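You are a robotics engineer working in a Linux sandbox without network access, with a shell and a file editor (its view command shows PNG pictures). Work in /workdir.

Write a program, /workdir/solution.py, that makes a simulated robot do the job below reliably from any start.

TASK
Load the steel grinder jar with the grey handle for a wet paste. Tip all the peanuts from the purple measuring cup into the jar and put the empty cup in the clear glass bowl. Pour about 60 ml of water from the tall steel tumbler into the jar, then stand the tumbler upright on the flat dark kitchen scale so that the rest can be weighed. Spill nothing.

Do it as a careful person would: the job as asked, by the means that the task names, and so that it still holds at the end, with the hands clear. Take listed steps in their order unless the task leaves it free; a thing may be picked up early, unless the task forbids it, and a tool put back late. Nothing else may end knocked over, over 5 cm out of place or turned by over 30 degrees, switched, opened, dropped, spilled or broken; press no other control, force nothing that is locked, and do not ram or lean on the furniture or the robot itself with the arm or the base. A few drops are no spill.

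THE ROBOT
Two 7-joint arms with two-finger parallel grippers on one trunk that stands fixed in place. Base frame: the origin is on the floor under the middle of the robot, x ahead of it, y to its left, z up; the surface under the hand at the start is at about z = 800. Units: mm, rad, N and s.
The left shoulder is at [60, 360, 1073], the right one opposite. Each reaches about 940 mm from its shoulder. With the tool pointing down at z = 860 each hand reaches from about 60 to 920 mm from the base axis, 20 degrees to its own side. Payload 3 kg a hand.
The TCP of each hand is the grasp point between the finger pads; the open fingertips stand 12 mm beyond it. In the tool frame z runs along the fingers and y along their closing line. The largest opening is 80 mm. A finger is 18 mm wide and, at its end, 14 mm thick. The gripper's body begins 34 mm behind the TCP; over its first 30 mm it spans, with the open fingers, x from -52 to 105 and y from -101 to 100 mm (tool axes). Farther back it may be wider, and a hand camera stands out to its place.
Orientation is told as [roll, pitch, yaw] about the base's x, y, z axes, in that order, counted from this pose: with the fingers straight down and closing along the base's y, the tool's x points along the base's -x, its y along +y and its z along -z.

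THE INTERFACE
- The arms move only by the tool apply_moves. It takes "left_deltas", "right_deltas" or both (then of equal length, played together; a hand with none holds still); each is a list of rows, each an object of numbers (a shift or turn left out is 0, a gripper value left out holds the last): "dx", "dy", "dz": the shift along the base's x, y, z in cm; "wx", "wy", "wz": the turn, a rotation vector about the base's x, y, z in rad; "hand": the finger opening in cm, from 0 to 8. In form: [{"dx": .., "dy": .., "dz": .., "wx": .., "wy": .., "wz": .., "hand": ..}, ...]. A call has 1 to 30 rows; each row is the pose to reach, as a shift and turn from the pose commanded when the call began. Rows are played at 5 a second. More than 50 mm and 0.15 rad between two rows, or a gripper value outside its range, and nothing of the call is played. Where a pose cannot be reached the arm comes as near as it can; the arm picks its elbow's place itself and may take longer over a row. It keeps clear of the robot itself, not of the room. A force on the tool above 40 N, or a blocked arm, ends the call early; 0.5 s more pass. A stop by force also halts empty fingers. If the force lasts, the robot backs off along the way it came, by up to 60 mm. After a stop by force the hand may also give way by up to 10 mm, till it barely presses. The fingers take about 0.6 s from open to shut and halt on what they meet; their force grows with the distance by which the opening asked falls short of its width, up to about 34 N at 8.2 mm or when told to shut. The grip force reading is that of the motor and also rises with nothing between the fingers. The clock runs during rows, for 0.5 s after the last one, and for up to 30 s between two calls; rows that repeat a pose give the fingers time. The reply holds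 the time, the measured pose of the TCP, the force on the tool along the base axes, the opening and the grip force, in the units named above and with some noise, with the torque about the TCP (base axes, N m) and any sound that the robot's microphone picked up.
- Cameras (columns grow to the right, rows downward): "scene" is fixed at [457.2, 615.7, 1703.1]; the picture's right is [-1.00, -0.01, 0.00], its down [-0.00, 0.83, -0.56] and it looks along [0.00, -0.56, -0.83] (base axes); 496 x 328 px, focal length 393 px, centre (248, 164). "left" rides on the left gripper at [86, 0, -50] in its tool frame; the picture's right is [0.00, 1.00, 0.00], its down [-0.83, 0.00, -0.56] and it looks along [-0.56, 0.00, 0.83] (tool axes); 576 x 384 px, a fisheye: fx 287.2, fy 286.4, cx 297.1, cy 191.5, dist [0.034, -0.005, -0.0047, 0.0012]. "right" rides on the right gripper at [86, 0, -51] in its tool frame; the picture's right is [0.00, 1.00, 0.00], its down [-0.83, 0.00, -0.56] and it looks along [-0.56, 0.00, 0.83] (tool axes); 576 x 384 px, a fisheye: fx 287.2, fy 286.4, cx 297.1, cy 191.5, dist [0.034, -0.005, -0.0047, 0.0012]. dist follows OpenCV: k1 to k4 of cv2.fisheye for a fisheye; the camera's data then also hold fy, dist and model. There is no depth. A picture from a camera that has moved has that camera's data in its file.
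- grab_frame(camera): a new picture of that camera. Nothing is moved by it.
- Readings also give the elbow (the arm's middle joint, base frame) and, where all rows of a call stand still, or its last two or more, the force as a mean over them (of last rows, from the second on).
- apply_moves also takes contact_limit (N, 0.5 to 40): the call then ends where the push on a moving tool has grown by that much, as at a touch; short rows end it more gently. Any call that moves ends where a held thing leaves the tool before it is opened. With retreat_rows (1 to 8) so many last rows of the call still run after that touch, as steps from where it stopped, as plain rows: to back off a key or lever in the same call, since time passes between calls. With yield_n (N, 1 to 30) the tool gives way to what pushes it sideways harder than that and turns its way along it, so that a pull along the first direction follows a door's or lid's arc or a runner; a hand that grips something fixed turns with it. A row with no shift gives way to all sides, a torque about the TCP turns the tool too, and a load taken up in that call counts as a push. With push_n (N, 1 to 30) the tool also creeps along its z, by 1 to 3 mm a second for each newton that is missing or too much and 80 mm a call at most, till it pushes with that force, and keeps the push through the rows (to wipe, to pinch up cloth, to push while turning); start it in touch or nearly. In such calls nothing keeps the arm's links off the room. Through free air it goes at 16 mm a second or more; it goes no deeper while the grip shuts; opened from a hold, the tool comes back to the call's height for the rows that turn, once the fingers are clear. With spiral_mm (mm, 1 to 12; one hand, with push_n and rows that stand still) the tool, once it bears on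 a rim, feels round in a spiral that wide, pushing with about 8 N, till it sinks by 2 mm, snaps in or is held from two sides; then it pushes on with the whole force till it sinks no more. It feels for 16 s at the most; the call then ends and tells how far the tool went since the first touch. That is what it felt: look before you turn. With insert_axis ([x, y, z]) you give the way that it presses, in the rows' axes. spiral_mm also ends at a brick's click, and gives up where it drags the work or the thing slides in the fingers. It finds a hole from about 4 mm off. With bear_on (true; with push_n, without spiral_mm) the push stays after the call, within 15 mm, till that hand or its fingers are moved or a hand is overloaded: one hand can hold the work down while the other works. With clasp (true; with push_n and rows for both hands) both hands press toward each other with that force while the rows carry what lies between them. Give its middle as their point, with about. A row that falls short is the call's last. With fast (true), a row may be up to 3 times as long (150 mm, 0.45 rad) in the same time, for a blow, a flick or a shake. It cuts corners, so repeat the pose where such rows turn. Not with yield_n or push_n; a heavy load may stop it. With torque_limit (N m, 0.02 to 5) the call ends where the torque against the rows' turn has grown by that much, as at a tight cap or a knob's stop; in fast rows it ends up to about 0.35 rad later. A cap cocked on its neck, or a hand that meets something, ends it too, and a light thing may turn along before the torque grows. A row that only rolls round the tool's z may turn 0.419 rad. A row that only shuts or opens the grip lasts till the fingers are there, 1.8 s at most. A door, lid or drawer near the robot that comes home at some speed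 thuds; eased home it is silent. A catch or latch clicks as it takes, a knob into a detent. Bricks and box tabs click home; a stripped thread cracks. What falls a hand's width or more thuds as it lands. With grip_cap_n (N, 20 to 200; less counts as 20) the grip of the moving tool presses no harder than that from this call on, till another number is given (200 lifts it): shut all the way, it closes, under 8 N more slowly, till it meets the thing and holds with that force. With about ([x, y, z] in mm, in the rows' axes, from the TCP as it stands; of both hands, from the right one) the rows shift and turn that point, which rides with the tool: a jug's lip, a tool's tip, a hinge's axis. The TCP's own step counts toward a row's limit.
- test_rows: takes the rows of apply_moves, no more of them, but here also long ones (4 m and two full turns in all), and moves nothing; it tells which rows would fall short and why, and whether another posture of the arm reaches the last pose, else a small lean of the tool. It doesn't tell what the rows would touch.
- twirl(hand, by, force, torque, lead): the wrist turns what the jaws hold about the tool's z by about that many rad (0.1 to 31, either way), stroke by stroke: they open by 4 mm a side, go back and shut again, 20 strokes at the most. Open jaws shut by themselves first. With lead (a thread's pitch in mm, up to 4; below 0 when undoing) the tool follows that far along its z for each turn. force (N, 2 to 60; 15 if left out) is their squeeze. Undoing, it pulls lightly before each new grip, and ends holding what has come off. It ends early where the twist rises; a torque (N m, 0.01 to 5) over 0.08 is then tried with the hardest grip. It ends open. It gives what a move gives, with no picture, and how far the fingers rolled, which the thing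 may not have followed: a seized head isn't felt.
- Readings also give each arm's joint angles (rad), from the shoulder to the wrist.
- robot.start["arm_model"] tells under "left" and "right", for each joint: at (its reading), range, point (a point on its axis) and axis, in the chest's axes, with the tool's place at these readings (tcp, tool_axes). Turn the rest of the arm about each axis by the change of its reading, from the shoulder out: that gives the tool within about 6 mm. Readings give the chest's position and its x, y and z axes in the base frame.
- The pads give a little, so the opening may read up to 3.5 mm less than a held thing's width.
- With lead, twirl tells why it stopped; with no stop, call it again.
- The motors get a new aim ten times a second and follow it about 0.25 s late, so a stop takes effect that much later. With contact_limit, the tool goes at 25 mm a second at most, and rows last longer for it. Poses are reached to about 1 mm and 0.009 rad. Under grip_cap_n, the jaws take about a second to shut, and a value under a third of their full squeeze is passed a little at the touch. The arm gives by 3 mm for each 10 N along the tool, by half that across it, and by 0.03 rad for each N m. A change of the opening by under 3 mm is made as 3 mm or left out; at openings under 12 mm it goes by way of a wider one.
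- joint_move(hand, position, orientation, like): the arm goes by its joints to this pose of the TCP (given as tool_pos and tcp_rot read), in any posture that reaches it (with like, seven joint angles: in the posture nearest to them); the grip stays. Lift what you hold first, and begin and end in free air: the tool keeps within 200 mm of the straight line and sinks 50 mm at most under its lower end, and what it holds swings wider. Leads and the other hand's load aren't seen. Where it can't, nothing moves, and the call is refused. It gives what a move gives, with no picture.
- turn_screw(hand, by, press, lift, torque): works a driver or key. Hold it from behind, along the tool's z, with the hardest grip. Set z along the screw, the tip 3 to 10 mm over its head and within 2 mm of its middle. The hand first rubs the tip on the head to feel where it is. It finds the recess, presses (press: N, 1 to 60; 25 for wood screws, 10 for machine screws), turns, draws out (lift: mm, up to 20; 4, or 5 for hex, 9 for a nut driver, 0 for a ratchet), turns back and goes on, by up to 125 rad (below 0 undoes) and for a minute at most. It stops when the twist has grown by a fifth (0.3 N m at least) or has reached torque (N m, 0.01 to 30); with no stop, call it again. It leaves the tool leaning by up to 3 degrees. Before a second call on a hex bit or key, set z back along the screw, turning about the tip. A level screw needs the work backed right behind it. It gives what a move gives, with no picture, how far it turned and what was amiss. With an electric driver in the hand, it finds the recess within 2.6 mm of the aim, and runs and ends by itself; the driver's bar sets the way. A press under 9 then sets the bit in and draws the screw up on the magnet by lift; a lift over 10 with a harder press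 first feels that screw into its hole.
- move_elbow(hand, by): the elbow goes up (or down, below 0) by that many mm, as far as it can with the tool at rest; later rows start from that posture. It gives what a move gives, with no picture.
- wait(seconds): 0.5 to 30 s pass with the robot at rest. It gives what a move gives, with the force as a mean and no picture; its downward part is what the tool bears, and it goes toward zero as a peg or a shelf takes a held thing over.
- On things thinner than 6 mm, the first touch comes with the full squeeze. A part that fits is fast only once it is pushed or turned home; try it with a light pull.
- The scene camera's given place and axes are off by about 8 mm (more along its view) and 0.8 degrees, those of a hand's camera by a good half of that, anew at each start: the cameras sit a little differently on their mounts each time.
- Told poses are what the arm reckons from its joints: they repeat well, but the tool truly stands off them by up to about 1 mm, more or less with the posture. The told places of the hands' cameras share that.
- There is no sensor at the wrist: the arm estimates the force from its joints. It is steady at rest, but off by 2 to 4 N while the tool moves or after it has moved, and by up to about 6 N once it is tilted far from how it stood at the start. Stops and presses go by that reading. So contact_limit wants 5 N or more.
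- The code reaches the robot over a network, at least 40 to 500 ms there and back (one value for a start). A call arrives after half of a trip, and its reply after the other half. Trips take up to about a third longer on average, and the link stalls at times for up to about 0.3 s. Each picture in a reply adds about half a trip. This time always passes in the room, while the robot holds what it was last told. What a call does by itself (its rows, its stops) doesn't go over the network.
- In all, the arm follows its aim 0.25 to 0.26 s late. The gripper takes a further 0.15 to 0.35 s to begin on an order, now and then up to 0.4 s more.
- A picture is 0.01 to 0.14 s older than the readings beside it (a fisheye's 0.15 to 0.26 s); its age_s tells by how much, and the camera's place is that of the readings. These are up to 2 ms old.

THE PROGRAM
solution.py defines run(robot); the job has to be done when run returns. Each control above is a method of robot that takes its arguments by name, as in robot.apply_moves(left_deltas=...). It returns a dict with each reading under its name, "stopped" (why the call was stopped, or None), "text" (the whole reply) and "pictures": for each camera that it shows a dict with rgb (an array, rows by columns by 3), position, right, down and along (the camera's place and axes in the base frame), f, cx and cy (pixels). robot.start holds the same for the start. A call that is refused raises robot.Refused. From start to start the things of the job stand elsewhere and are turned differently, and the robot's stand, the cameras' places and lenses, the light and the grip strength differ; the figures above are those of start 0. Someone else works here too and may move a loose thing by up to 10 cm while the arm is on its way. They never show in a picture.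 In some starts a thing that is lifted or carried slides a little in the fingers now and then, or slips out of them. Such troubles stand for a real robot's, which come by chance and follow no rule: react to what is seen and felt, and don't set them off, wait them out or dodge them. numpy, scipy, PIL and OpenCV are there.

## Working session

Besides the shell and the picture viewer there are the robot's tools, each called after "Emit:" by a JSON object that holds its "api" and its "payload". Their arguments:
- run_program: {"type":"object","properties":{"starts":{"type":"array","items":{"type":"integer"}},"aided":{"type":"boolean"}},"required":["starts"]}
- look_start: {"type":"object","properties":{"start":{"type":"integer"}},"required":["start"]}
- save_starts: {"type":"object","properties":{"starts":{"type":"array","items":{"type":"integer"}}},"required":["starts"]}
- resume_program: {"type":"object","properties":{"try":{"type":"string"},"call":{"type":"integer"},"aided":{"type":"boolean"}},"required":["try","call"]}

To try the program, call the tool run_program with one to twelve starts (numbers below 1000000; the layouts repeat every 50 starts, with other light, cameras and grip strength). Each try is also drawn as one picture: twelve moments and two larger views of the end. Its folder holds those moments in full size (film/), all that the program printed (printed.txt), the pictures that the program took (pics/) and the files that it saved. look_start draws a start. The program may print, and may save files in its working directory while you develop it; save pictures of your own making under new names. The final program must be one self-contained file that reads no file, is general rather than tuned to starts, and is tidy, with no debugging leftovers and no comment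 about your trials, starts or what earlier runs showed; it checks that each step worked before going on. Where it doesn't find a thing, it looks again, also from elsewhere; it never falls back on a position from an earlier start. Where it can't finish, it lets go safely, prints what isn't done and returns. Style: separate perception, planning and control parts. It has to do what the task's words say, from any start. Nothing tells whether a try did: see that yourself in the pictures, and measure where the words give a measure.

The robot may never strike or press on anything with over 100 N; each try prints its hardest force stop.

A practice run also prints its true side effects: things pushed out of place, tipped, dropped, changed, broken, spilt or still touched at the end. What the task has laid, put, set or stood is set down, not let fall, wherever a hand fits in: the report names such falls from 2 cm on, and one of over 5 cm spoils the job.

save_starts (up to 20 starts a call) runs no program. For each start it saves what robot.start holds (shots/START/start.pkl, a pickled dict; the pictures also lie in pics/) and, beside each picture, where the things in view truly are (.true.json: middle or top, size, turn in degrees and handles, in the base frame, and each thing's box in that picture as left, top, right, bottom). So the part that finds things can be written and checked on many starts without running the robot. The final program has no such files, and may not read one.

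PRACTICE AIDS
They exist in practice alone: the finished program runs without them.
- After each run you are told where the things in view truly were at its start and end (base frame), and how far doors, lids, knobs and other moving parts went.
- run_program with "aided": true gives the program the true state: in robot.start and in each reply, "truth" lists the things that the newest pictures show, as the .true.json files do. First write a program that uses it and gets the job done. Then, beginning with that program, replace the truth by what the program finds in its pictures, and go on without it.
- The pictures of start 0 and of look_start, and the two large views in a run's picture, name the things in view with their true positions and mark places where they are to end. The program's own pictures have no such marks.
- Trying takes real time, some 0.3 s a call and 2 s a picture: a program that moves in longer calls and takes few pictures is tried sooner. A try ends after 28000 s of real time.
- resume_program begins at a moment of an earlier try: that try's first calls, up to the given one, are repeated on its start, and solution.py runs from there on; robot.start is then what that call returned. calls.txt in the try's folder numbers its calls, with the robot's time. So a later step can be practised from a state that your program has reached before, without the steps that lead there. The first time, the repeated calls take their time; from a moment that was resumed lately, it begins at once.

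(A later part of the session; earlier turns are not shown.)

View /tmp/m1.png

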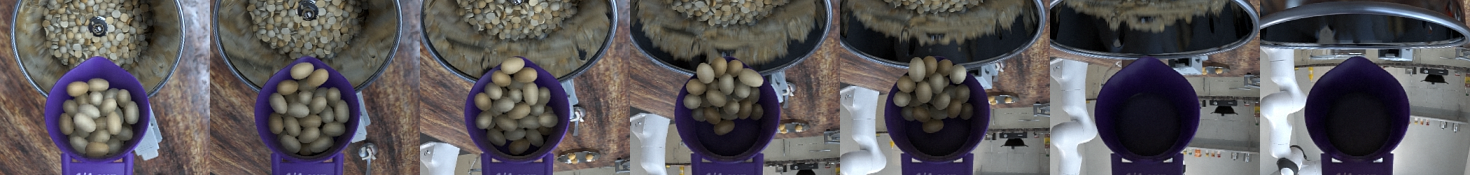

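```bash
cd /workdir && wc -l src/*.py dev/x_debug.py && cat src/a_geometry.py && cat src/c_planning.py
```

```text
  178 src/a_geometry.py
  398 src/b_perception.py
  488 src/c_planning.py
  421 src/d_control.py
   50 dev/x_debug.py
 1535 total
"""Load the grinder jar: peanuts from the measuring cup, then 60 ml of water from the tumbler.

Geometry    poses, and the shapes of the hand and of the things
Perception  camera calibration, finding the things, the pose of a held vessel, its contents
Planning    arm model, clearances, and the choice of arm, grasp, pour and set-down
Control     motions of the arms, and the steps of the job with their checks

Lengths are in mm, angles in rad, volumes in ml. A pose is a 4 x 4 matrix in the base frame.
"""
from copy import copy
from dataclasses import dataclass, replace
from functools import cache
from itertools import combinations, islice, product

import cv2
import numpy as np
from scipy import ndimage, signal
from scipy.optimize import least_squares
from scipy.spatial.transform import Rotation

# ======================================================================================
# Geometry
# ======================================================================================

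DEG = np.pi / 180
TABLE = 800.0
TABLE_FRONT = 410.0  # from this x on there surely is a table under a vessel
DOSE = 60.0
OPEN = 80.0
TOOL_DOWN = np.diag([-1.0, 1.0, -1.0, 1.0])


def shift(x=0.0, y=0.0, z=0.0):
    """Translations; like the rotations below it takes numbers or arrays of them."""
    offset = np.stack(np.broadcast_arrays(x, y, z), -1)
    pose = np.tile(np.eye(4), offset.shape[:-1] + (1, 1))
    pose[..., :3, 3] = offset
    return pose


def plane_turn(angle, i, j):
    pose = np.tile(np.eye(4), np.shape(angle) + (1, 1))
    pose[..., i, i] = pose[..., j, j] = np.cos(angle)
    pose[..., j, i] = np.sin(angle)
    pose[..., i, j] = -np.sin(angle)
    return pose


def turn_x(angle):
    return plane_turn(angle, 1, 2)


def turn_y(angle):
    return plane_turn(angle, 2, 0)


def turn_z(angle):
    return plane_turn(angle, 0, 1)


def twist(values):
    """The pose given by a shift and a rotation vector."""
    pose = shift(*values[:3])
    pose[:3, :3] = Rotation.from_rotvec(values[3:]).as_matrix()
    return pose


def apply(pose, points):
    return points @ np.swapaxes(pose[..., :3, :3], -1, -2) + pose[..., None, :3, 3]


def difference(start, end):
    """Shift and rotation vector, in the base's axes, that lead from one pose to another."""
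    turn = Rotation.from_matrix(end[:3, :3] @ start[:3, :3].T).as_rotvec()
    return end[:3, 3] - start[:3, 3], turn


def blend(start, end, share):
    move, turn = difference(start, end)
    pose = shift(*(start[:3, 3] + share * move))
    pose[:3, :3] = Rotation.from_rotvec(share * turn).as_matrix() @ start[:3, :3]
    return pose


def distance(a, b):
    return float(np.linalg.norm(a[:3, 3] - b[:3, 3]))


def heading(pose):
    return np.arctan2(-pose[..., 0, 1], pose[..., 1, 1])


def wrap(angle):
    return (angle + np.pi) % (2 * np.pi) - np.pi


def standing(x, y, yaw=0.0):
    """The pose of a thing that stands on the table."""
    return shift(x, y, TABLE) @ turn_z(yaw)


def leaning(lean):
    """The tool pointing down and by `lean` toward +x, with its camera on the +x side."""
    return turn_y(-lean) @ np.diag([1.0, -1.0, -1.0, 1.0])


def ring(radius, z, count):
    angle = np.arange(count) * 2 * np.pi / count
    return np.stack([radius * np.cos(angle), radius * np.sin(angle), np.full(count, z)], -1)


def lattice(xs, ys, zs):
    return np.array(list(product(xs, ys, zs)), float)


# Each thing's frame lies on its axis, at its foot. The cup's spout and the jar's handle point
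# along +x, the cup's handle and the scale's display lie toward -x.
RIM = {  # radius and height of the middle of the rim
    "cup": (28.5, 35.0), "tumbler": (35.3, 94.2), "jar": (56.0, 102.0), "bowl": (94.5, 87.0)}
HANDLE_HEIGHT = 31.0
SCALE_HALF = (110.0, 85.0)
SCALE_HEIGHT = 18.0
PAN_OFFSET = 18.0
BOWL_FLOOR = 5.5
CUP_FOOT = 23.0
WALL_SLOPE = 0.038

SURFACE = {
    "jar": np.vstack([ring(58, 104, 72), ring(55, 80, 24), ring(53, 55, 24), ring(64, 28, 24),
                      lattice(range(60, 115, 9), (-14, 0, 14), (112,)),
                      lattice((75, 105), (-14, 14), (30, 50, 70, 90))]),
    "tumbler": np.vstack([ring(36, 95, 36), ring(35, 70, 18), ring(34, 45, 18), ring(33, 20, 18)]),
    "bowl": np.vstack([ring(96.5, 88, 90), ring(93, 89, 90), ring(91, 62, 45), ring(79, 36, 36),
                       ring(60, 14, 24)]),
    "cup": np.vstack([ring(30, 35, 18), lattice(range(-97, -30, 13), (-17, 17), (34,))]),
    "scale": lattice(range(-110, 111, 20), range(-85, 86, 17), (SCALE_HEIGHT,)),
}
FOOTPRINT = {  # upright cylinders that enclose a thing: place along its x, radius, height
    "jar": [(0, 66, 104), (88, 30, 112)], "tumbler": [(0, 36, 95)], "bowl": [(0, 97, 89)],
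    "cup": [(0, 33, 35), (-48, 22, 35), (-80, 20, 35)], "scale": []}


def handle_half_width(x):
    return 18.7 + 0.07 * (x + 23)


def inner_radius(z):
    """Of the tumbler, at a height over its foot; its wall rounds off into the floor."""
    return 31.15 + WALL_SLOPE * z - (6 - np.sqrt(36 - np.clip(7 - z, 0, 6) ** 2))


def water_volume(level):
    z = np.linspace(1, level, 200)
    return np.pi * np.mean(inner_radius(z) ** 2) * (level - 1) / 1000


def water_kept(tilt):
    """The most that the tumbler holds at a tilt; the water stands a little over the lip."""
    z = np.linspace(1, 95, 200)
    radius = inner_radius(z)
    edge = np.clip((radius[-1] - ((95 - z) * np.cos(tilt) + 1.8) / np.sin(tilt)) / radius, -1, 1)
    return np.mean(radius ** 2 * (np.arccos(edge) - edge * np.sqrt(1 - edge ** 2))) * 94 / 1000


def hand_boxes(opening):
    """Lower and upper corners of the boxes that make up the hand, in the tool frame."""
    gap = opening / 2
    return np.array([
        [(-9, gap, -11), (9, gap + 15, 12)], [(-9, -gap - 15, -11), (9, -gap, 12)],
        [(-11, gap, -37), (11, gap + 27, -11)], [(-11, -gap - 27, -37), (11, -gap, -11)],
        [(-20, -101, -66), (20, 101, -37)], [(-30, -103, -110), (30, 103, -66)],
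        [(-52, -19, -86), (-20, 19, -44)], [(30, -10, -110), (80, 10, -72)],
        [(73, -22, -89), (108, 22, -52)], [(-50, -50, -160), (70, 50, -110)]], float)


def box_corners(boxes):
    return np.vstack([lattice(*box.T) for box in boxes])


# ======================================================================================
# Planning
# ======================================================================================

CARRY_HEIGHT = TABLE + 140.0  # of a vessel's foot: above everything that it passes over
DISH_TOP = TABLE + 60.0  # the arm stays over dishes that take no part in the job,
APPLIANCE_TOP = TABLE + 195.0  # and over the appliances at the back of the counter
GOAL = {"cup": "bowl", "tumbler": "scale"}
FULL_TILT = {"cup": 120 * DEG, "tumbler": 80 * DEG}
REGRASP_COST = 3.0
STRETCHED = 0.47  # elbow angle of the straight arm


class Chain:
    """Kinematics of one arm, for many postures at once."""

    def __init__(self, model, chest):
        self.reference = np.array(model["at"])
        self.low, self.high = np.array(model["range"]).T
        self.points = apply(chest, np.array(model["point"]))
        axes = np.array(model["axis"]) @ chest[:3, :3].T
        self.axes = axes / np.linalg.norm(axes, axis=1, keepdims=True)
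        self.skew = np.array([np.cross(np.eye(3), axis) for axis in self.axes])
        tool_turn = Rotation.from_matrix(np.array(model["tool_axes"]).T).as_rotvec()
        self.tool = chest @ twist(np.r_[model["tcp"], tool_turn])
        self.shoulder = self.points[0]
        self.side = np.sign(self.shoulder[1])
        self.rest_pose = shift(330, 620 * self.side, TABLE + 420) @ turn_z(np.pi + 0.75 * self.side) @ leaning(0)
        self.rest = self.solve(self.rest_pose[None])[0][0]

    def forward(self, q):
        """Tool poses, and points on and directions of the joint axes."""
        angle = (q - self.reference)[..., None, None]
        turns = np.eye(3) + np.sin(angle) * self.skew + (1 - np.cos(angle)) * (self.skew @ self.skew)
        links = np.tile(np.eye(4), (len(q), 7, 1, 1))
        links[..., :3, :3] = turns
        links[..., :3, 3] = self.points - np.einsum("njab,jb->nja", turns, self.points)
        for j in range(1, 7):
            links[:, j] = links[:, j - 1] @ links[:, j]
        points = np.einsum("njab,jb->nja", links[..., :3, :3], self.points) + links[..., :3, 3]
        axes = np.einsum("njab,jb->nja", links[..., :3, :3], self.axes)
        return links[:, 6] @ self.tool, points, axes

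    def step(self, q, goals):
        """The least change of the joints toward the goals, as the robot itself makes it."""
        tool, points, axes = self.forward(q)
        turn = Rotation.from_matrix(goals[:, :3, :3] @ tool[:, :3, :3].transpose(0, 2, 1)).as_rotvec()
        error = np.hstack([(goals[:, :3, 3] - tool[:, :3, 3]) / 1000, turn])
        columns = np.concatenate([np.cross(axes, tool[:, None, :3, 3] - points) / 1000, axes], 2)
        normal = columns.transpose(0, 2, 1) @ columns + 5e-5 * np.eye(6)
        change = (columns @ np.linalg.solve(normal, error[..., None]))[..., 0]
        change /= np.maximum(1, np.abs(change).max(1, keepdims=True) / 0.5)
        return q + change, np.linalg.norm(error * [1000, 1000, 1000, 200, 200, 200], axis=1)

    def wrist_turn(self, poses):
        """About where the last joint stands when the tool has the heading of these poses."""
        reach = poses[..., :2, 3] - self.shoulder[:2]
        turn = self.side * (heading(poses) - np.arctan2(reach[..., 1], reach[..., 0]))
        middle = (self.low[6] + self.high[6]) / 2
        return middle + wrap(turn - middle)

    def solve(self, goals, swing=0.0):
        """Postures with the elbow up, and swung aside, that reach the goals, and their misses."""
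        reach = goals[:, :2, 3] - self.shoulder[:2]
        q = np.tile([0.0, 0.3, 0.0, 1.9, 0.0, 1.0, 0.0], (len(goals), 1))
        q[:, 0] = -self.side * np.arctan2(reach[:, 1], reach[:, 0]) - swing
        q[:, 2] = swing
        q[:, 6] = self.wrist_turn(goals)
        for _ in range(16):
            q, miss = self.step(np.clip(q, self.low, self.high), goals)
        return q, miss

    def spheres(self, q):
        """Centres and radii of spheres that cover the wrist, the forearm and the elbow."""
        tool, points, axes = self.forward(q)
        tcp, along = tool[:, :3, 3], tool[:, :3, 2]
        elbow, wrist, across = points[:, 3], points[:, 5], axes[:, 5]
        centres = [tcp - 135 * along, tcp - 185 * along, tcp - 235 * along, wrist,
                   wrist + 70 * across, wrist - 70 * across,
                   0.7 * wrist + 0.3 * elbow, 0.35 * wrist + 0.65 * elbow, elbow]
        return np.stack(centres, 1), np.array([50.0, 52, 52, 62, 52, 52, 75, 70, 95])


def shortfall(value, least, ample):
    """A cost that is 0 from `ample` on, rises to 1 at `least`, and is infinite below that."""
    return np.where(value < least, np.inf, np.clip((ample - value) / (ample - least), 0, 1) ** 2)


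def cylinder_gap(points, centre, radius, top):
    out = np.linalg.norm(points[..., :2] - centre, axis=-1) - radius
    up = points[..., 2] - top
    return np.hypot(np.maximum(out, 0), np.maximum(up, 0)) + np.minimum(np.maximum(out, up), 0)


def surface_points(things, without):
    return np.vstack([apply(pose, SURFACE[name]) for name, pose in things.items()
                      if name not in without])


def least_gap(poses, points, gap_of, within):
    """For each pose the least gap between the points and a shape that rides on the pose."""
    flat = poses.reshape(-1, 4, 4)
    near = np.linalg.norm(points - flat[:, None, :3, 3], axis=-1) < within
    gaps = np.full(near.shape, 60.0)
    gaps[near] = gap_of(apply(np.linalg.inv(flat), points)[near].T.astype(np.float32))
    return gaps.min(1).reshape(poses.shape[:-2])


def hand_bottom(tools, opening):
    return apply(tools, box_corners(hand_boxes(opening)))[..., 2].min(-1)


def hand_gap(tools, opening, points):
    boxes = hand_boxes(opening).astype(np.float32)

    def gap_of(local):
        return np.sqrt(np.min([((local - np.clip(local, low, high)) ** 2).sum(0)
                               for low, high in boxes[..., None]], 0))

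    return np.minimum(least_gap(tools, points, gap_of, 190), 2 * (hand_bottom(tools, opening) - TABLE) - 10)


def vessel_gap(name, poses, points):
    radius, height = RIM[name]

    def gap_of(local):
        out = np.maximum(np.hypot(local[0], local[1]) - radius, 0)
        return np.hypot(out, local[2] - np.clip(local[2], 0, height))

    return least_gap(poses, points, gap_of, height + 70)


def raised(poses, height=CARRY_HEIGHT):
    """A vessel upright at a height, over where these poses have it."""
    return shift(poses[..., 0, 3], poses[..., 1, 3], height) @ turn_z(heading(poses))


def straight(starts, ends, count):
    """Poses from start to end (the start left out) that keep the end's orientation."""
    share = np.linspace(0, 1, count + 1)[1:, None]
    path = np.repeat(ends[..., None, :, :], count, -3)
    path[..., :3, 3] += (1 - share) * (starts - ends)[..., None, :3, 3]
    return path


def timed_rows(poses, step, turn):
    """The rows of as many calls as a path needs; each call starts and ends gently."""
    spans = [max(np.linalg.norm(move) / step, np.linalg.norm(angle) / turn, 1e-6)
             for move, angle in map(difference, poses, poses[1:])]
    marks = np.r_[0, np.cumsum(spans)]
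    calls = int(np.ceil(marks[-1] / 27))
    count = int(np.ceil(marks[-1] / calls)) + 2
    speed = np.minimum(np.minimum(np.arange(1, count + 1), np.arange(count, 0, -1)), 3)
    for call in range(calls):
        places = np.interp((call + np.cumsum(speed) / speed.sum()) * marks[-1] / calls, marks, range(len(poses)))
        firsts = np.minimum(places.astype(int), len(spans) - 1)
        yield [blend(poses[k], poses[k + 1], place - k) for k, place in zip(firsts, places)]


def survey_poses(side, ahead, aside):
    """Tool poses that show one half of the table from different sides and heights."""
    return [shift(x + ahead, side * (y + aside), TABLE + z) @ turn_z(side * yaw * DEG) @ leaning(lean * DEG)
            for x, y, z, yaw, lean in [(650, 170, 320, 250, 28), (520, 270, 340, 180, 24), (520, 130, 170, 95, 34)]]


def differ(name, a, b, by):
    """Whether two poses of a thing lie more than so many mm apart, in any way that matters."""
    marks = np.array({"cup": [(28, 0, 35), (-50, 0, 31)], "tumbler": [(0, 0, 0), (0, 0, 94)],
                      "jar": [(0, 0, 0), (60, 0, 0)]}.get(name, [(0, 0, 0)]), float)
    return np.linalg.norm(apply(a, marks) - apply(b, marks), axis=1).max() > by


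def righting(name, vessel):
    """Poses that turn a vessel upright about the lowest point of its rim, and raise it."""
    turn = Rotation.align_vectors([0, 0, 1], vessel[:3, 2])[0].as_rotvec()
    rim = apply(vessel, ring(*RIM[name], 72))
    lip = rim[rim[:, 2].argmin()]
< truncated lines 364-385 >
...here(cosine > 0, sine, 1), height * cosine + 14)
    return (shift(jar[0, 3], jar[1, 3], TABLE + RIM["jar"][1] + 2 + over_rim + extra)
            @ turn_z(direction) @ shift(-before_middle) @ turn_y(tilts)
            @ shift(-radius, 0, -height) @ turn_z(-lip))


@dataclass(eq=False)
class Grip:
    pose: np.ndarray  # of the tool, in the vessel's frame
    width: float  # of the vessel between the pads
    cost: float = 0.0
    pours: bool = True  # the others only serve to turn the vessel on the table


@dataclass
class Options:
    """Alternatives for one step: the vessel's path from carrying height on, and a cost."""
    paths: np.ndarray
    costs: np.ndarray
    ways: np.ndarray

    def best(self, count=None, costs=None):
        costs = self.costs if costs is None else costs
        keep = np.argsort(costs)[:np.isfinite(costs).sum()][:count]
        return Options(self.paths[keep], self.costs[keep], self.ways[keep])


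@dataclass
class Route:
    """How a held vessel is brought to a step, and the step itself."""
    cost: float
    transit: np.ndarray
    path: np.ndarray
    way: np.ndarray
    posture: np.ndarray  # at the end of the transit


@dataclass
class Pick:
    cost: float
    side: str
    vessel: np.ndarray
    grip: Grip
    posture: np.ndarray  # with the hand at carrying height over the vessel


def cup_grip(lean, yaw, pours):
    """The cup is taken by its body: its thin handle pivots between the pads and works loose."""
    pose = shift(z=33 if pours else 30) @ turn_z(yaw * DEG) @ leaning(lean * DEG)
    return Grip(pose, 57.0, abs(np.sin(yaw * DEG)), pours)


GRIPS = {
    "cup": [cup_grip(lean, yaw, True) for lean, yaw in product((36, 28), (0, -20, 20))]
    + [cup_grip(lean, yaw, False) for lean, yaw in product((18, 0), (0, -25, 25, 180, 155, 205))],
    "tumbler": [Grip(shift(z=81) @ leaning(34 * DEG), 70.0)]}


def pour_options(name, grip, things):
    lips = np.arange(-40, 41, 20) * DEG
    between_fingers = np.cos(lips - heading(grip.pose @ leaning(0))) > np.cos(45 * DEG)
    ways = lattice(np.arange(0, 360, 15) * DEG, lips[between_fingers], [0])
    tilts = np.linspace(0, FULL_TILT[name], 13)
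    points = surface_points(things, [name, "scale"])
    costs = np.full(len(ways), np.inf)
    for extra in (0, 8, 16, 24):
        todo = np.flatnonzero(costs > extra / 16)
        trial = ways[todo] * [1, 1, 0] + [0, 0, extra]
        poses = pour_poses(name, things["jar"], trial, tilts)
        tools = poses @ grip.pose
        cost = (extra / 16 + shortfall(vessel_gap(name, poses, points).min(1), 5.5, 7.5)
                + 1.5 * shortfall(hand_gap(tools, grip.width, points).min(1), 5, 16)
                + shortfall(hand_bottom(tools, grip.width).min(1), DISH_TOP - 10, DISH_TOP))
        better = cost < costs[todo]
        costs[todo[better]], ways[todo[better]] = cost[better], trial[better]
    costs += (ways[:, 1] / {"cup": 40 * DEG, "tumbler": 20 * DEG}[name]) ** 2
    poses = pour_poses(name, things["jar"], ways, tilts)
    return Options(np.concatenate([raised(poses[:, :1]), poses], 1), costs, ways).best()


def set_down_options(grip, ends, costs, points):
    """Options that lower a vessel straight down to one of the given poses, clear of the points."""
    tops = raised(ends)
    above = shift(z=CARRY_HEIGHT - ends[:, 2, 3]) @ ends
    halfway = np.array([blend(top, end, 0.5) for top, end in zip(tops, above)]).reshape(-1, 4, 4)
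    paths = np.concatenate([np.stack([tops, halfway, above], 1), straight(above, ends, 5)], 1)
    gaps = hand_gap(paths[:, -3:] @ grip.pose, OPEN, points).min(1)
    return Options(paths, costs + 1.5 * shortfall(gaps, 4, 16), ends).best()


def goal_options(name, grip, things):
    """The tumbler stands on the pan, the cup on the bowl's floor.

    The hand is wider than the bowl; rolled a little and off the middle, one end of it dips in.
    """
    yaws = np.arange(0, 360, 15) * DEG
    if name == "tumbler":
        ends = things["scale"] @ shift(PAN_OFFSET, 0, SCALE_HEIGHT) @ turn_z(yaws)
    else:
        yaw, side = lattice(yaws, (-1, 1), [0]).T[:2]
        tools = things["bowl"] @ turn_z(yaw) @ shift(0, 25 * side) @ turn_x(10 * DEG * side) @ leaning(0)
        ends = tools @ np.linalg.inv(grip.pose)
        ends[:, 2, 3] += TABLE + BOWL_FLOOR - apply(ends, ring(CUP_FOOT, 0, 24))[..., 2].min(1)
    return set_down_options(grip, ends, np.zeros(len(ends)), surface_points(things, [name, GOAL[name]]))


def table_places(name, things):
    """Poses, turned any way, that are clear of the other things at the vessel's own place."""
    yaws = turn_z(np.arange(0, 360, 20) * DEG)
    places = np.concatenate([things[name] @ shift(-back) @ yaws @ shift(ahead)
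                             for back, ahead in ((0, 0), (34, 34), (50, 0))])
    own = apply(places, SURFACE[name])
    others = surface_points(things, [name])
    gaps = np.linalg.norm(own[:, :, None, :2] - others[:, :2], axis=-1).min((1, 2))
    toward_edge = places[:, 0, 3] < min(things[name][0, 3] - 1, TABLE_FRONT)
    return places[(gaps > 15) & ~toward_edge]


class Planner:
    """Weighs whole motions by playing them on the arm model, among things that stand still."""

    def __init__(self, chains, things):
        self.chains, self.things = chains, dict(things)
        self.resting = {side: chain.spheres(chain.rest[None]) for side, chain in chains.items()}
        self.options = cache(lambda step, name, grip: step(name, grip, self.things))
        self.shortlist = cache(self.shortlist)

    def arm_gap(self, side, q):
        """The least gap between the arm's links and the room or the rest of the robot."""
        centres, radii = self.chains[side].spheres(q)
        from_jar = centres[..., :2] - self.things["jar"][:2, 3]
        outside = np.stack([35 - from_jar[..., 0], 180 - np.abs(from_jar[..., 1]),
                            centres[..., 2] - APPLIANCE_TOP])
        gaps = np.minimum(centres[..., 2] - DISH_TOP, np.linalg.norm(np.maximum(outside, 0), axis=0))
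        for name, pose in self.things.items():
            for x, radius, height in FOOTPRINT[name]:
                middle = pose[:2, 3] + x * pose[:2, 0]
                gaps = np.minimum(gaps, cylinder_gap(centres, middle, radius, TABLE + height))
        for other, chain in self.chains.items():
            column = cylinder_gap(centres, chain.shoulder[:2], 110, chain.shoulder[2] + 60)
            gaps[:, :6] = np.minimum(gaps, column)[:, :6]
            if other != side:
                others, sizes = self.resting[other]
                apart = np.linalg.norm(centres[:, :, None] - others[:, None], axis=-1) - sizes - 30
                gaps = np.minimum(gaps, apart.min(2))
        return (gaps - radii).min(1)

    def play(self, side, q, tools, slack=1.0):
        """Follow a tool path from each posture; gives the last postures and the costs."""
        chain = self.chains[side]
        q = np.array(np.broadcast_to(q, (len(tools), 7)))
        worst, travel = np.zeros(len(q)), np.zeros(len(q))
        for goals in tools.swapaxes(0, 1):
            live = np.flatnonzero(np.isfinite(worst))
            if not len(live):
                break
            new = q[live]
            for _ in range(3):
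                new, miss = chain.step(new, goals[live])
            jump = np.abs(new - q[live])
            margin = np.minimum(new - chain.low, chain.high - new).min(1)
            cost = (shortfall(-miss, -3, -2) + shortfall(-jump[:, :6].max(1), -0.6, -0.25)
                    + 2 * shortfall(margin, 0.02 + 0.08 * slack, 0.35)
                    + 2 * shortfall(new[:, 3] - STRETCHED, 0.1 + 0.2 * slack, 0.75)
                    + 2 * shortfall(self.arm_gap(side, new), 8 * slack, 50))
            worst[live] = np.maximum(worst[live], cost)
            travel[live] += np.linalg.norm(jump, axis=1)
            q[live] = new
        return q, worst + 0.1 * travel

    def fresh_starts(self, side, tools):
        """The best posture from which to follow each tool path, and the cost of doing so."""
        swings = np.repeat([0.0, 0.6, -0.6], len(tools))
        paths = np.concatenate([tools] * 3)
        postures, miss = self.chains[side].solve(paths[:, 0], swings)
        costs = np.where(miss < 1, 0.2 * np.abs(swings), np.inf)
        costs[miss < 1] += self.play(side, postures[miss < 1], paths[miss < 1], 0.5)[1]
        best = costs.reshape(3, -1).argmin(0) * len(tools) + np.arange(len(tools))
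        return postures[best], costs[best]

    def shortlist(self, side, step, name, grip):
        """The options of a step that suit an arm best, and what the best costs at the least."""
        options = self.options(step, name, grip)
        if not len(options.costs):
            return options, np.inf
        costs = options.costs + self.fresh_starts(side, options.paths @ grip.pose)[1]
        return options.best(30, costs), costs.min()

    def transits(self, side, q, start, ends, grip, detour):
        """Upright carries; with a detour the vessel is turned at an easy distance from the shoulder."""
        chain = self.chains[side]
        here, there = start[:2, 3] - chain.shoulder[:2], ends[:, :2, 3] - chain.shoulder[:2]
        sweep = wrap(np.arctan2(there[:, 1], there[:, 0]) - np.arctan2(here[1], here[0]))
        expected = sweep + chain.side * (chain.wrist_turn(ends @ grip.pose) - q[6])
        turn = expected + wrap(heading(ends) - heading(start) - expected)
        share = np.linspace(0, 1, 21)[1:]
        middle = (here + there) / 2
        if detour:
            middle *= 540 / np.linalg.norm(middle, axis=1, keepdims=True)
        knots = (0, 0.25, 0.75, 1) if detour else (0, 0.5, 0.5, 1)
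        weights = [np.interp(share, knots, w)[:, None] for w in ((1, 0, 0, 0), (0, 1, 1, 0), (0, 0, 0, 1))]
        place = (chain.shoulder[:2] + weights[0] * here + weights[1] * middle[:, None]
                 + weights[2] * there[:, None])
        turned = np.interp(share, knots, (0, 0.05, 0.95, 1)) if detour else share
        return (shift(place[..., 0], place[..., 1], CARRY_HEIGHT)
                @ turn_z(heading(start) + turn[:, None] * turned))

    def route(self, side, q, start, grip, options, slack=1.0):
        """The best route to one of the options for a vessel at carrying height, if there is one."""
        if not len(options.costs):
            return None
        transits = np.concatenate([self.transits(side, q, start, options.paths[:, 0], grip, detour)
                                   for detour in (False, True)])
        which = np.tile(np.arange(len(options.costs)), 2)
        postures, costs = self.play(side, q, transits @ grip.pose, slack)
        costs += options.costs[which] + np.repeat([0, 0.2], len(options.costs))
        live = np.isfinite(costs)
        costs[live] += self.play(side, postures[live], options.paths[which[live], 1:] @ grip.pose, slack)[1]
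        k = costs.argmin()
        if not np.isfinite(costs[k]):
            return None
        return Route(costs[k], transits[k], options.paths[which[k]], options.ways[which[k]], postures[k])

    def picks(self, name, places, grips):
        """The feasible ways to pick a vessel up from any of these places."""
        if name == "tumbler":
            places = (places[:, None] @ turn_z(np.arange(0, 360, 15) * DEG)).reshape(-1, 4, 4)
        descents = np.concatenate([raised(places)[:, None], straight(raised(places), places, 5)], 1)
        points = surface_points(self.things, [name])
        found = []
        for grip in grips:
            tools = descents @ grip.pose
            costs = grip.cost + 3 * shortfall(hand_gap(tools[:, 2:], OPEN, points).min(1), 4, 20)
            clear = np.flatnonzero(np.isfinite(costs))
            for side in self.chains if len(clear) else ():
                found += [Pick(costs[k] + cost, side, places[k], grip, posture)
                          for k, posture, cost in zip(clear, *self.fresh_starts(side, tools[clear]))
                          if np.isfinite(cost)]
        return sorted(found, key=lambda pick: pick.cost)

    def useful_picks(self, name, places, steps, count):
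        """Picks after which the first of the steps can be done, priced with all the steps."""
        def price(pick, costs):
            return pick.cost + costs[0] + sum(min(cost, REGRASP_COST + 2) for cost in costs[1:])

        def estimate(pick):
            return price(pick, [self.shortlist(pick.side, step, name, pick.grip)[1] for step in steps])

        def rehearsed(pick):
            q, start, costs = pick.posture, raised(pick.vessel), []
            for step in steps:
                options = self.shortlist(pick.side, step, name, pick.grip)[0]
                route = self.route(pick.side, q, start, pick.grip, options)
                costs.append(route.cost if route else np.inf)
                if not route:
                    break
                q, start = route.posture, route.path[0]
            return replace(pick, cost=price(pick, costs))

        grips = [grip for grip in GRIPS[name] if grip.pours]
        picks = map(rehearsed, sorted(self.picks(name, places, grips), key=estimate)[:4 * count])
        feasible = islice((pick for pick in picks if np.isfinite(pick.cost)), count)
        return sorted(feasible, key=lambda pick: pick.cost)

    def regrasp_places(self, name, steps):
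        """Places on the table from which the steps can be done, and what they then cost."""
        picks = self.useful_picks(name, table_places(name, self.things), steps, 16)
        return (np.reshape([pick.vessel for pick in picks], (-1, 4, 4)),
                np.array([pick.cost for pick in picks]))

    def best_pick(self, name, steps):
        """How to take a vessel for the steps that are left, and whether only to turn it first."""
        place = self.things[name][None]
        choices = [(pick.cost, pick, False) for pick in self.useful_picks(name, place, steps, 6)]
        if name == "cup" and (not choices or choices[0][0] > REGRASP_COST + 3):
            places = self.regrasp_places(name, steps)
            for pick in self.picks(name, place, GRIPS[name])[:8]:
                options = set_down_options(pick.grip, *places, surface_points(self.things, [name]))
                route = self.route(pick.side, pick.posture, raised(pick.vessel), pick.grip, options)
                if route:
                    choices.append((REGRASP_COST + pick.cost + route.cost, pick, True))
        return min(choices, key=lambda choice: choice[0], default=(np.inf, None, False))[1:]

    def viewpoints(self, side, q, tool):
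        """Tool poses above and around this one that the arm can reach with the tool as it is turned."""
        level = shift(*tool[:3, 3]) @ turn_z(heading(tool))
        offsets = [(60, 0, 110), (150, 0, 70), (0, 120, 70), (0, -120, 70), (-100, 0, 70), (0, 0, 60)]
        poses = level @ shift(*np.transpose(offsets)) @ np.linalg.inv(level) @ tool
        return poses[np.isfinite(self.play(side, q, straight(tool, poses, 6), 0.0)[1])]
```

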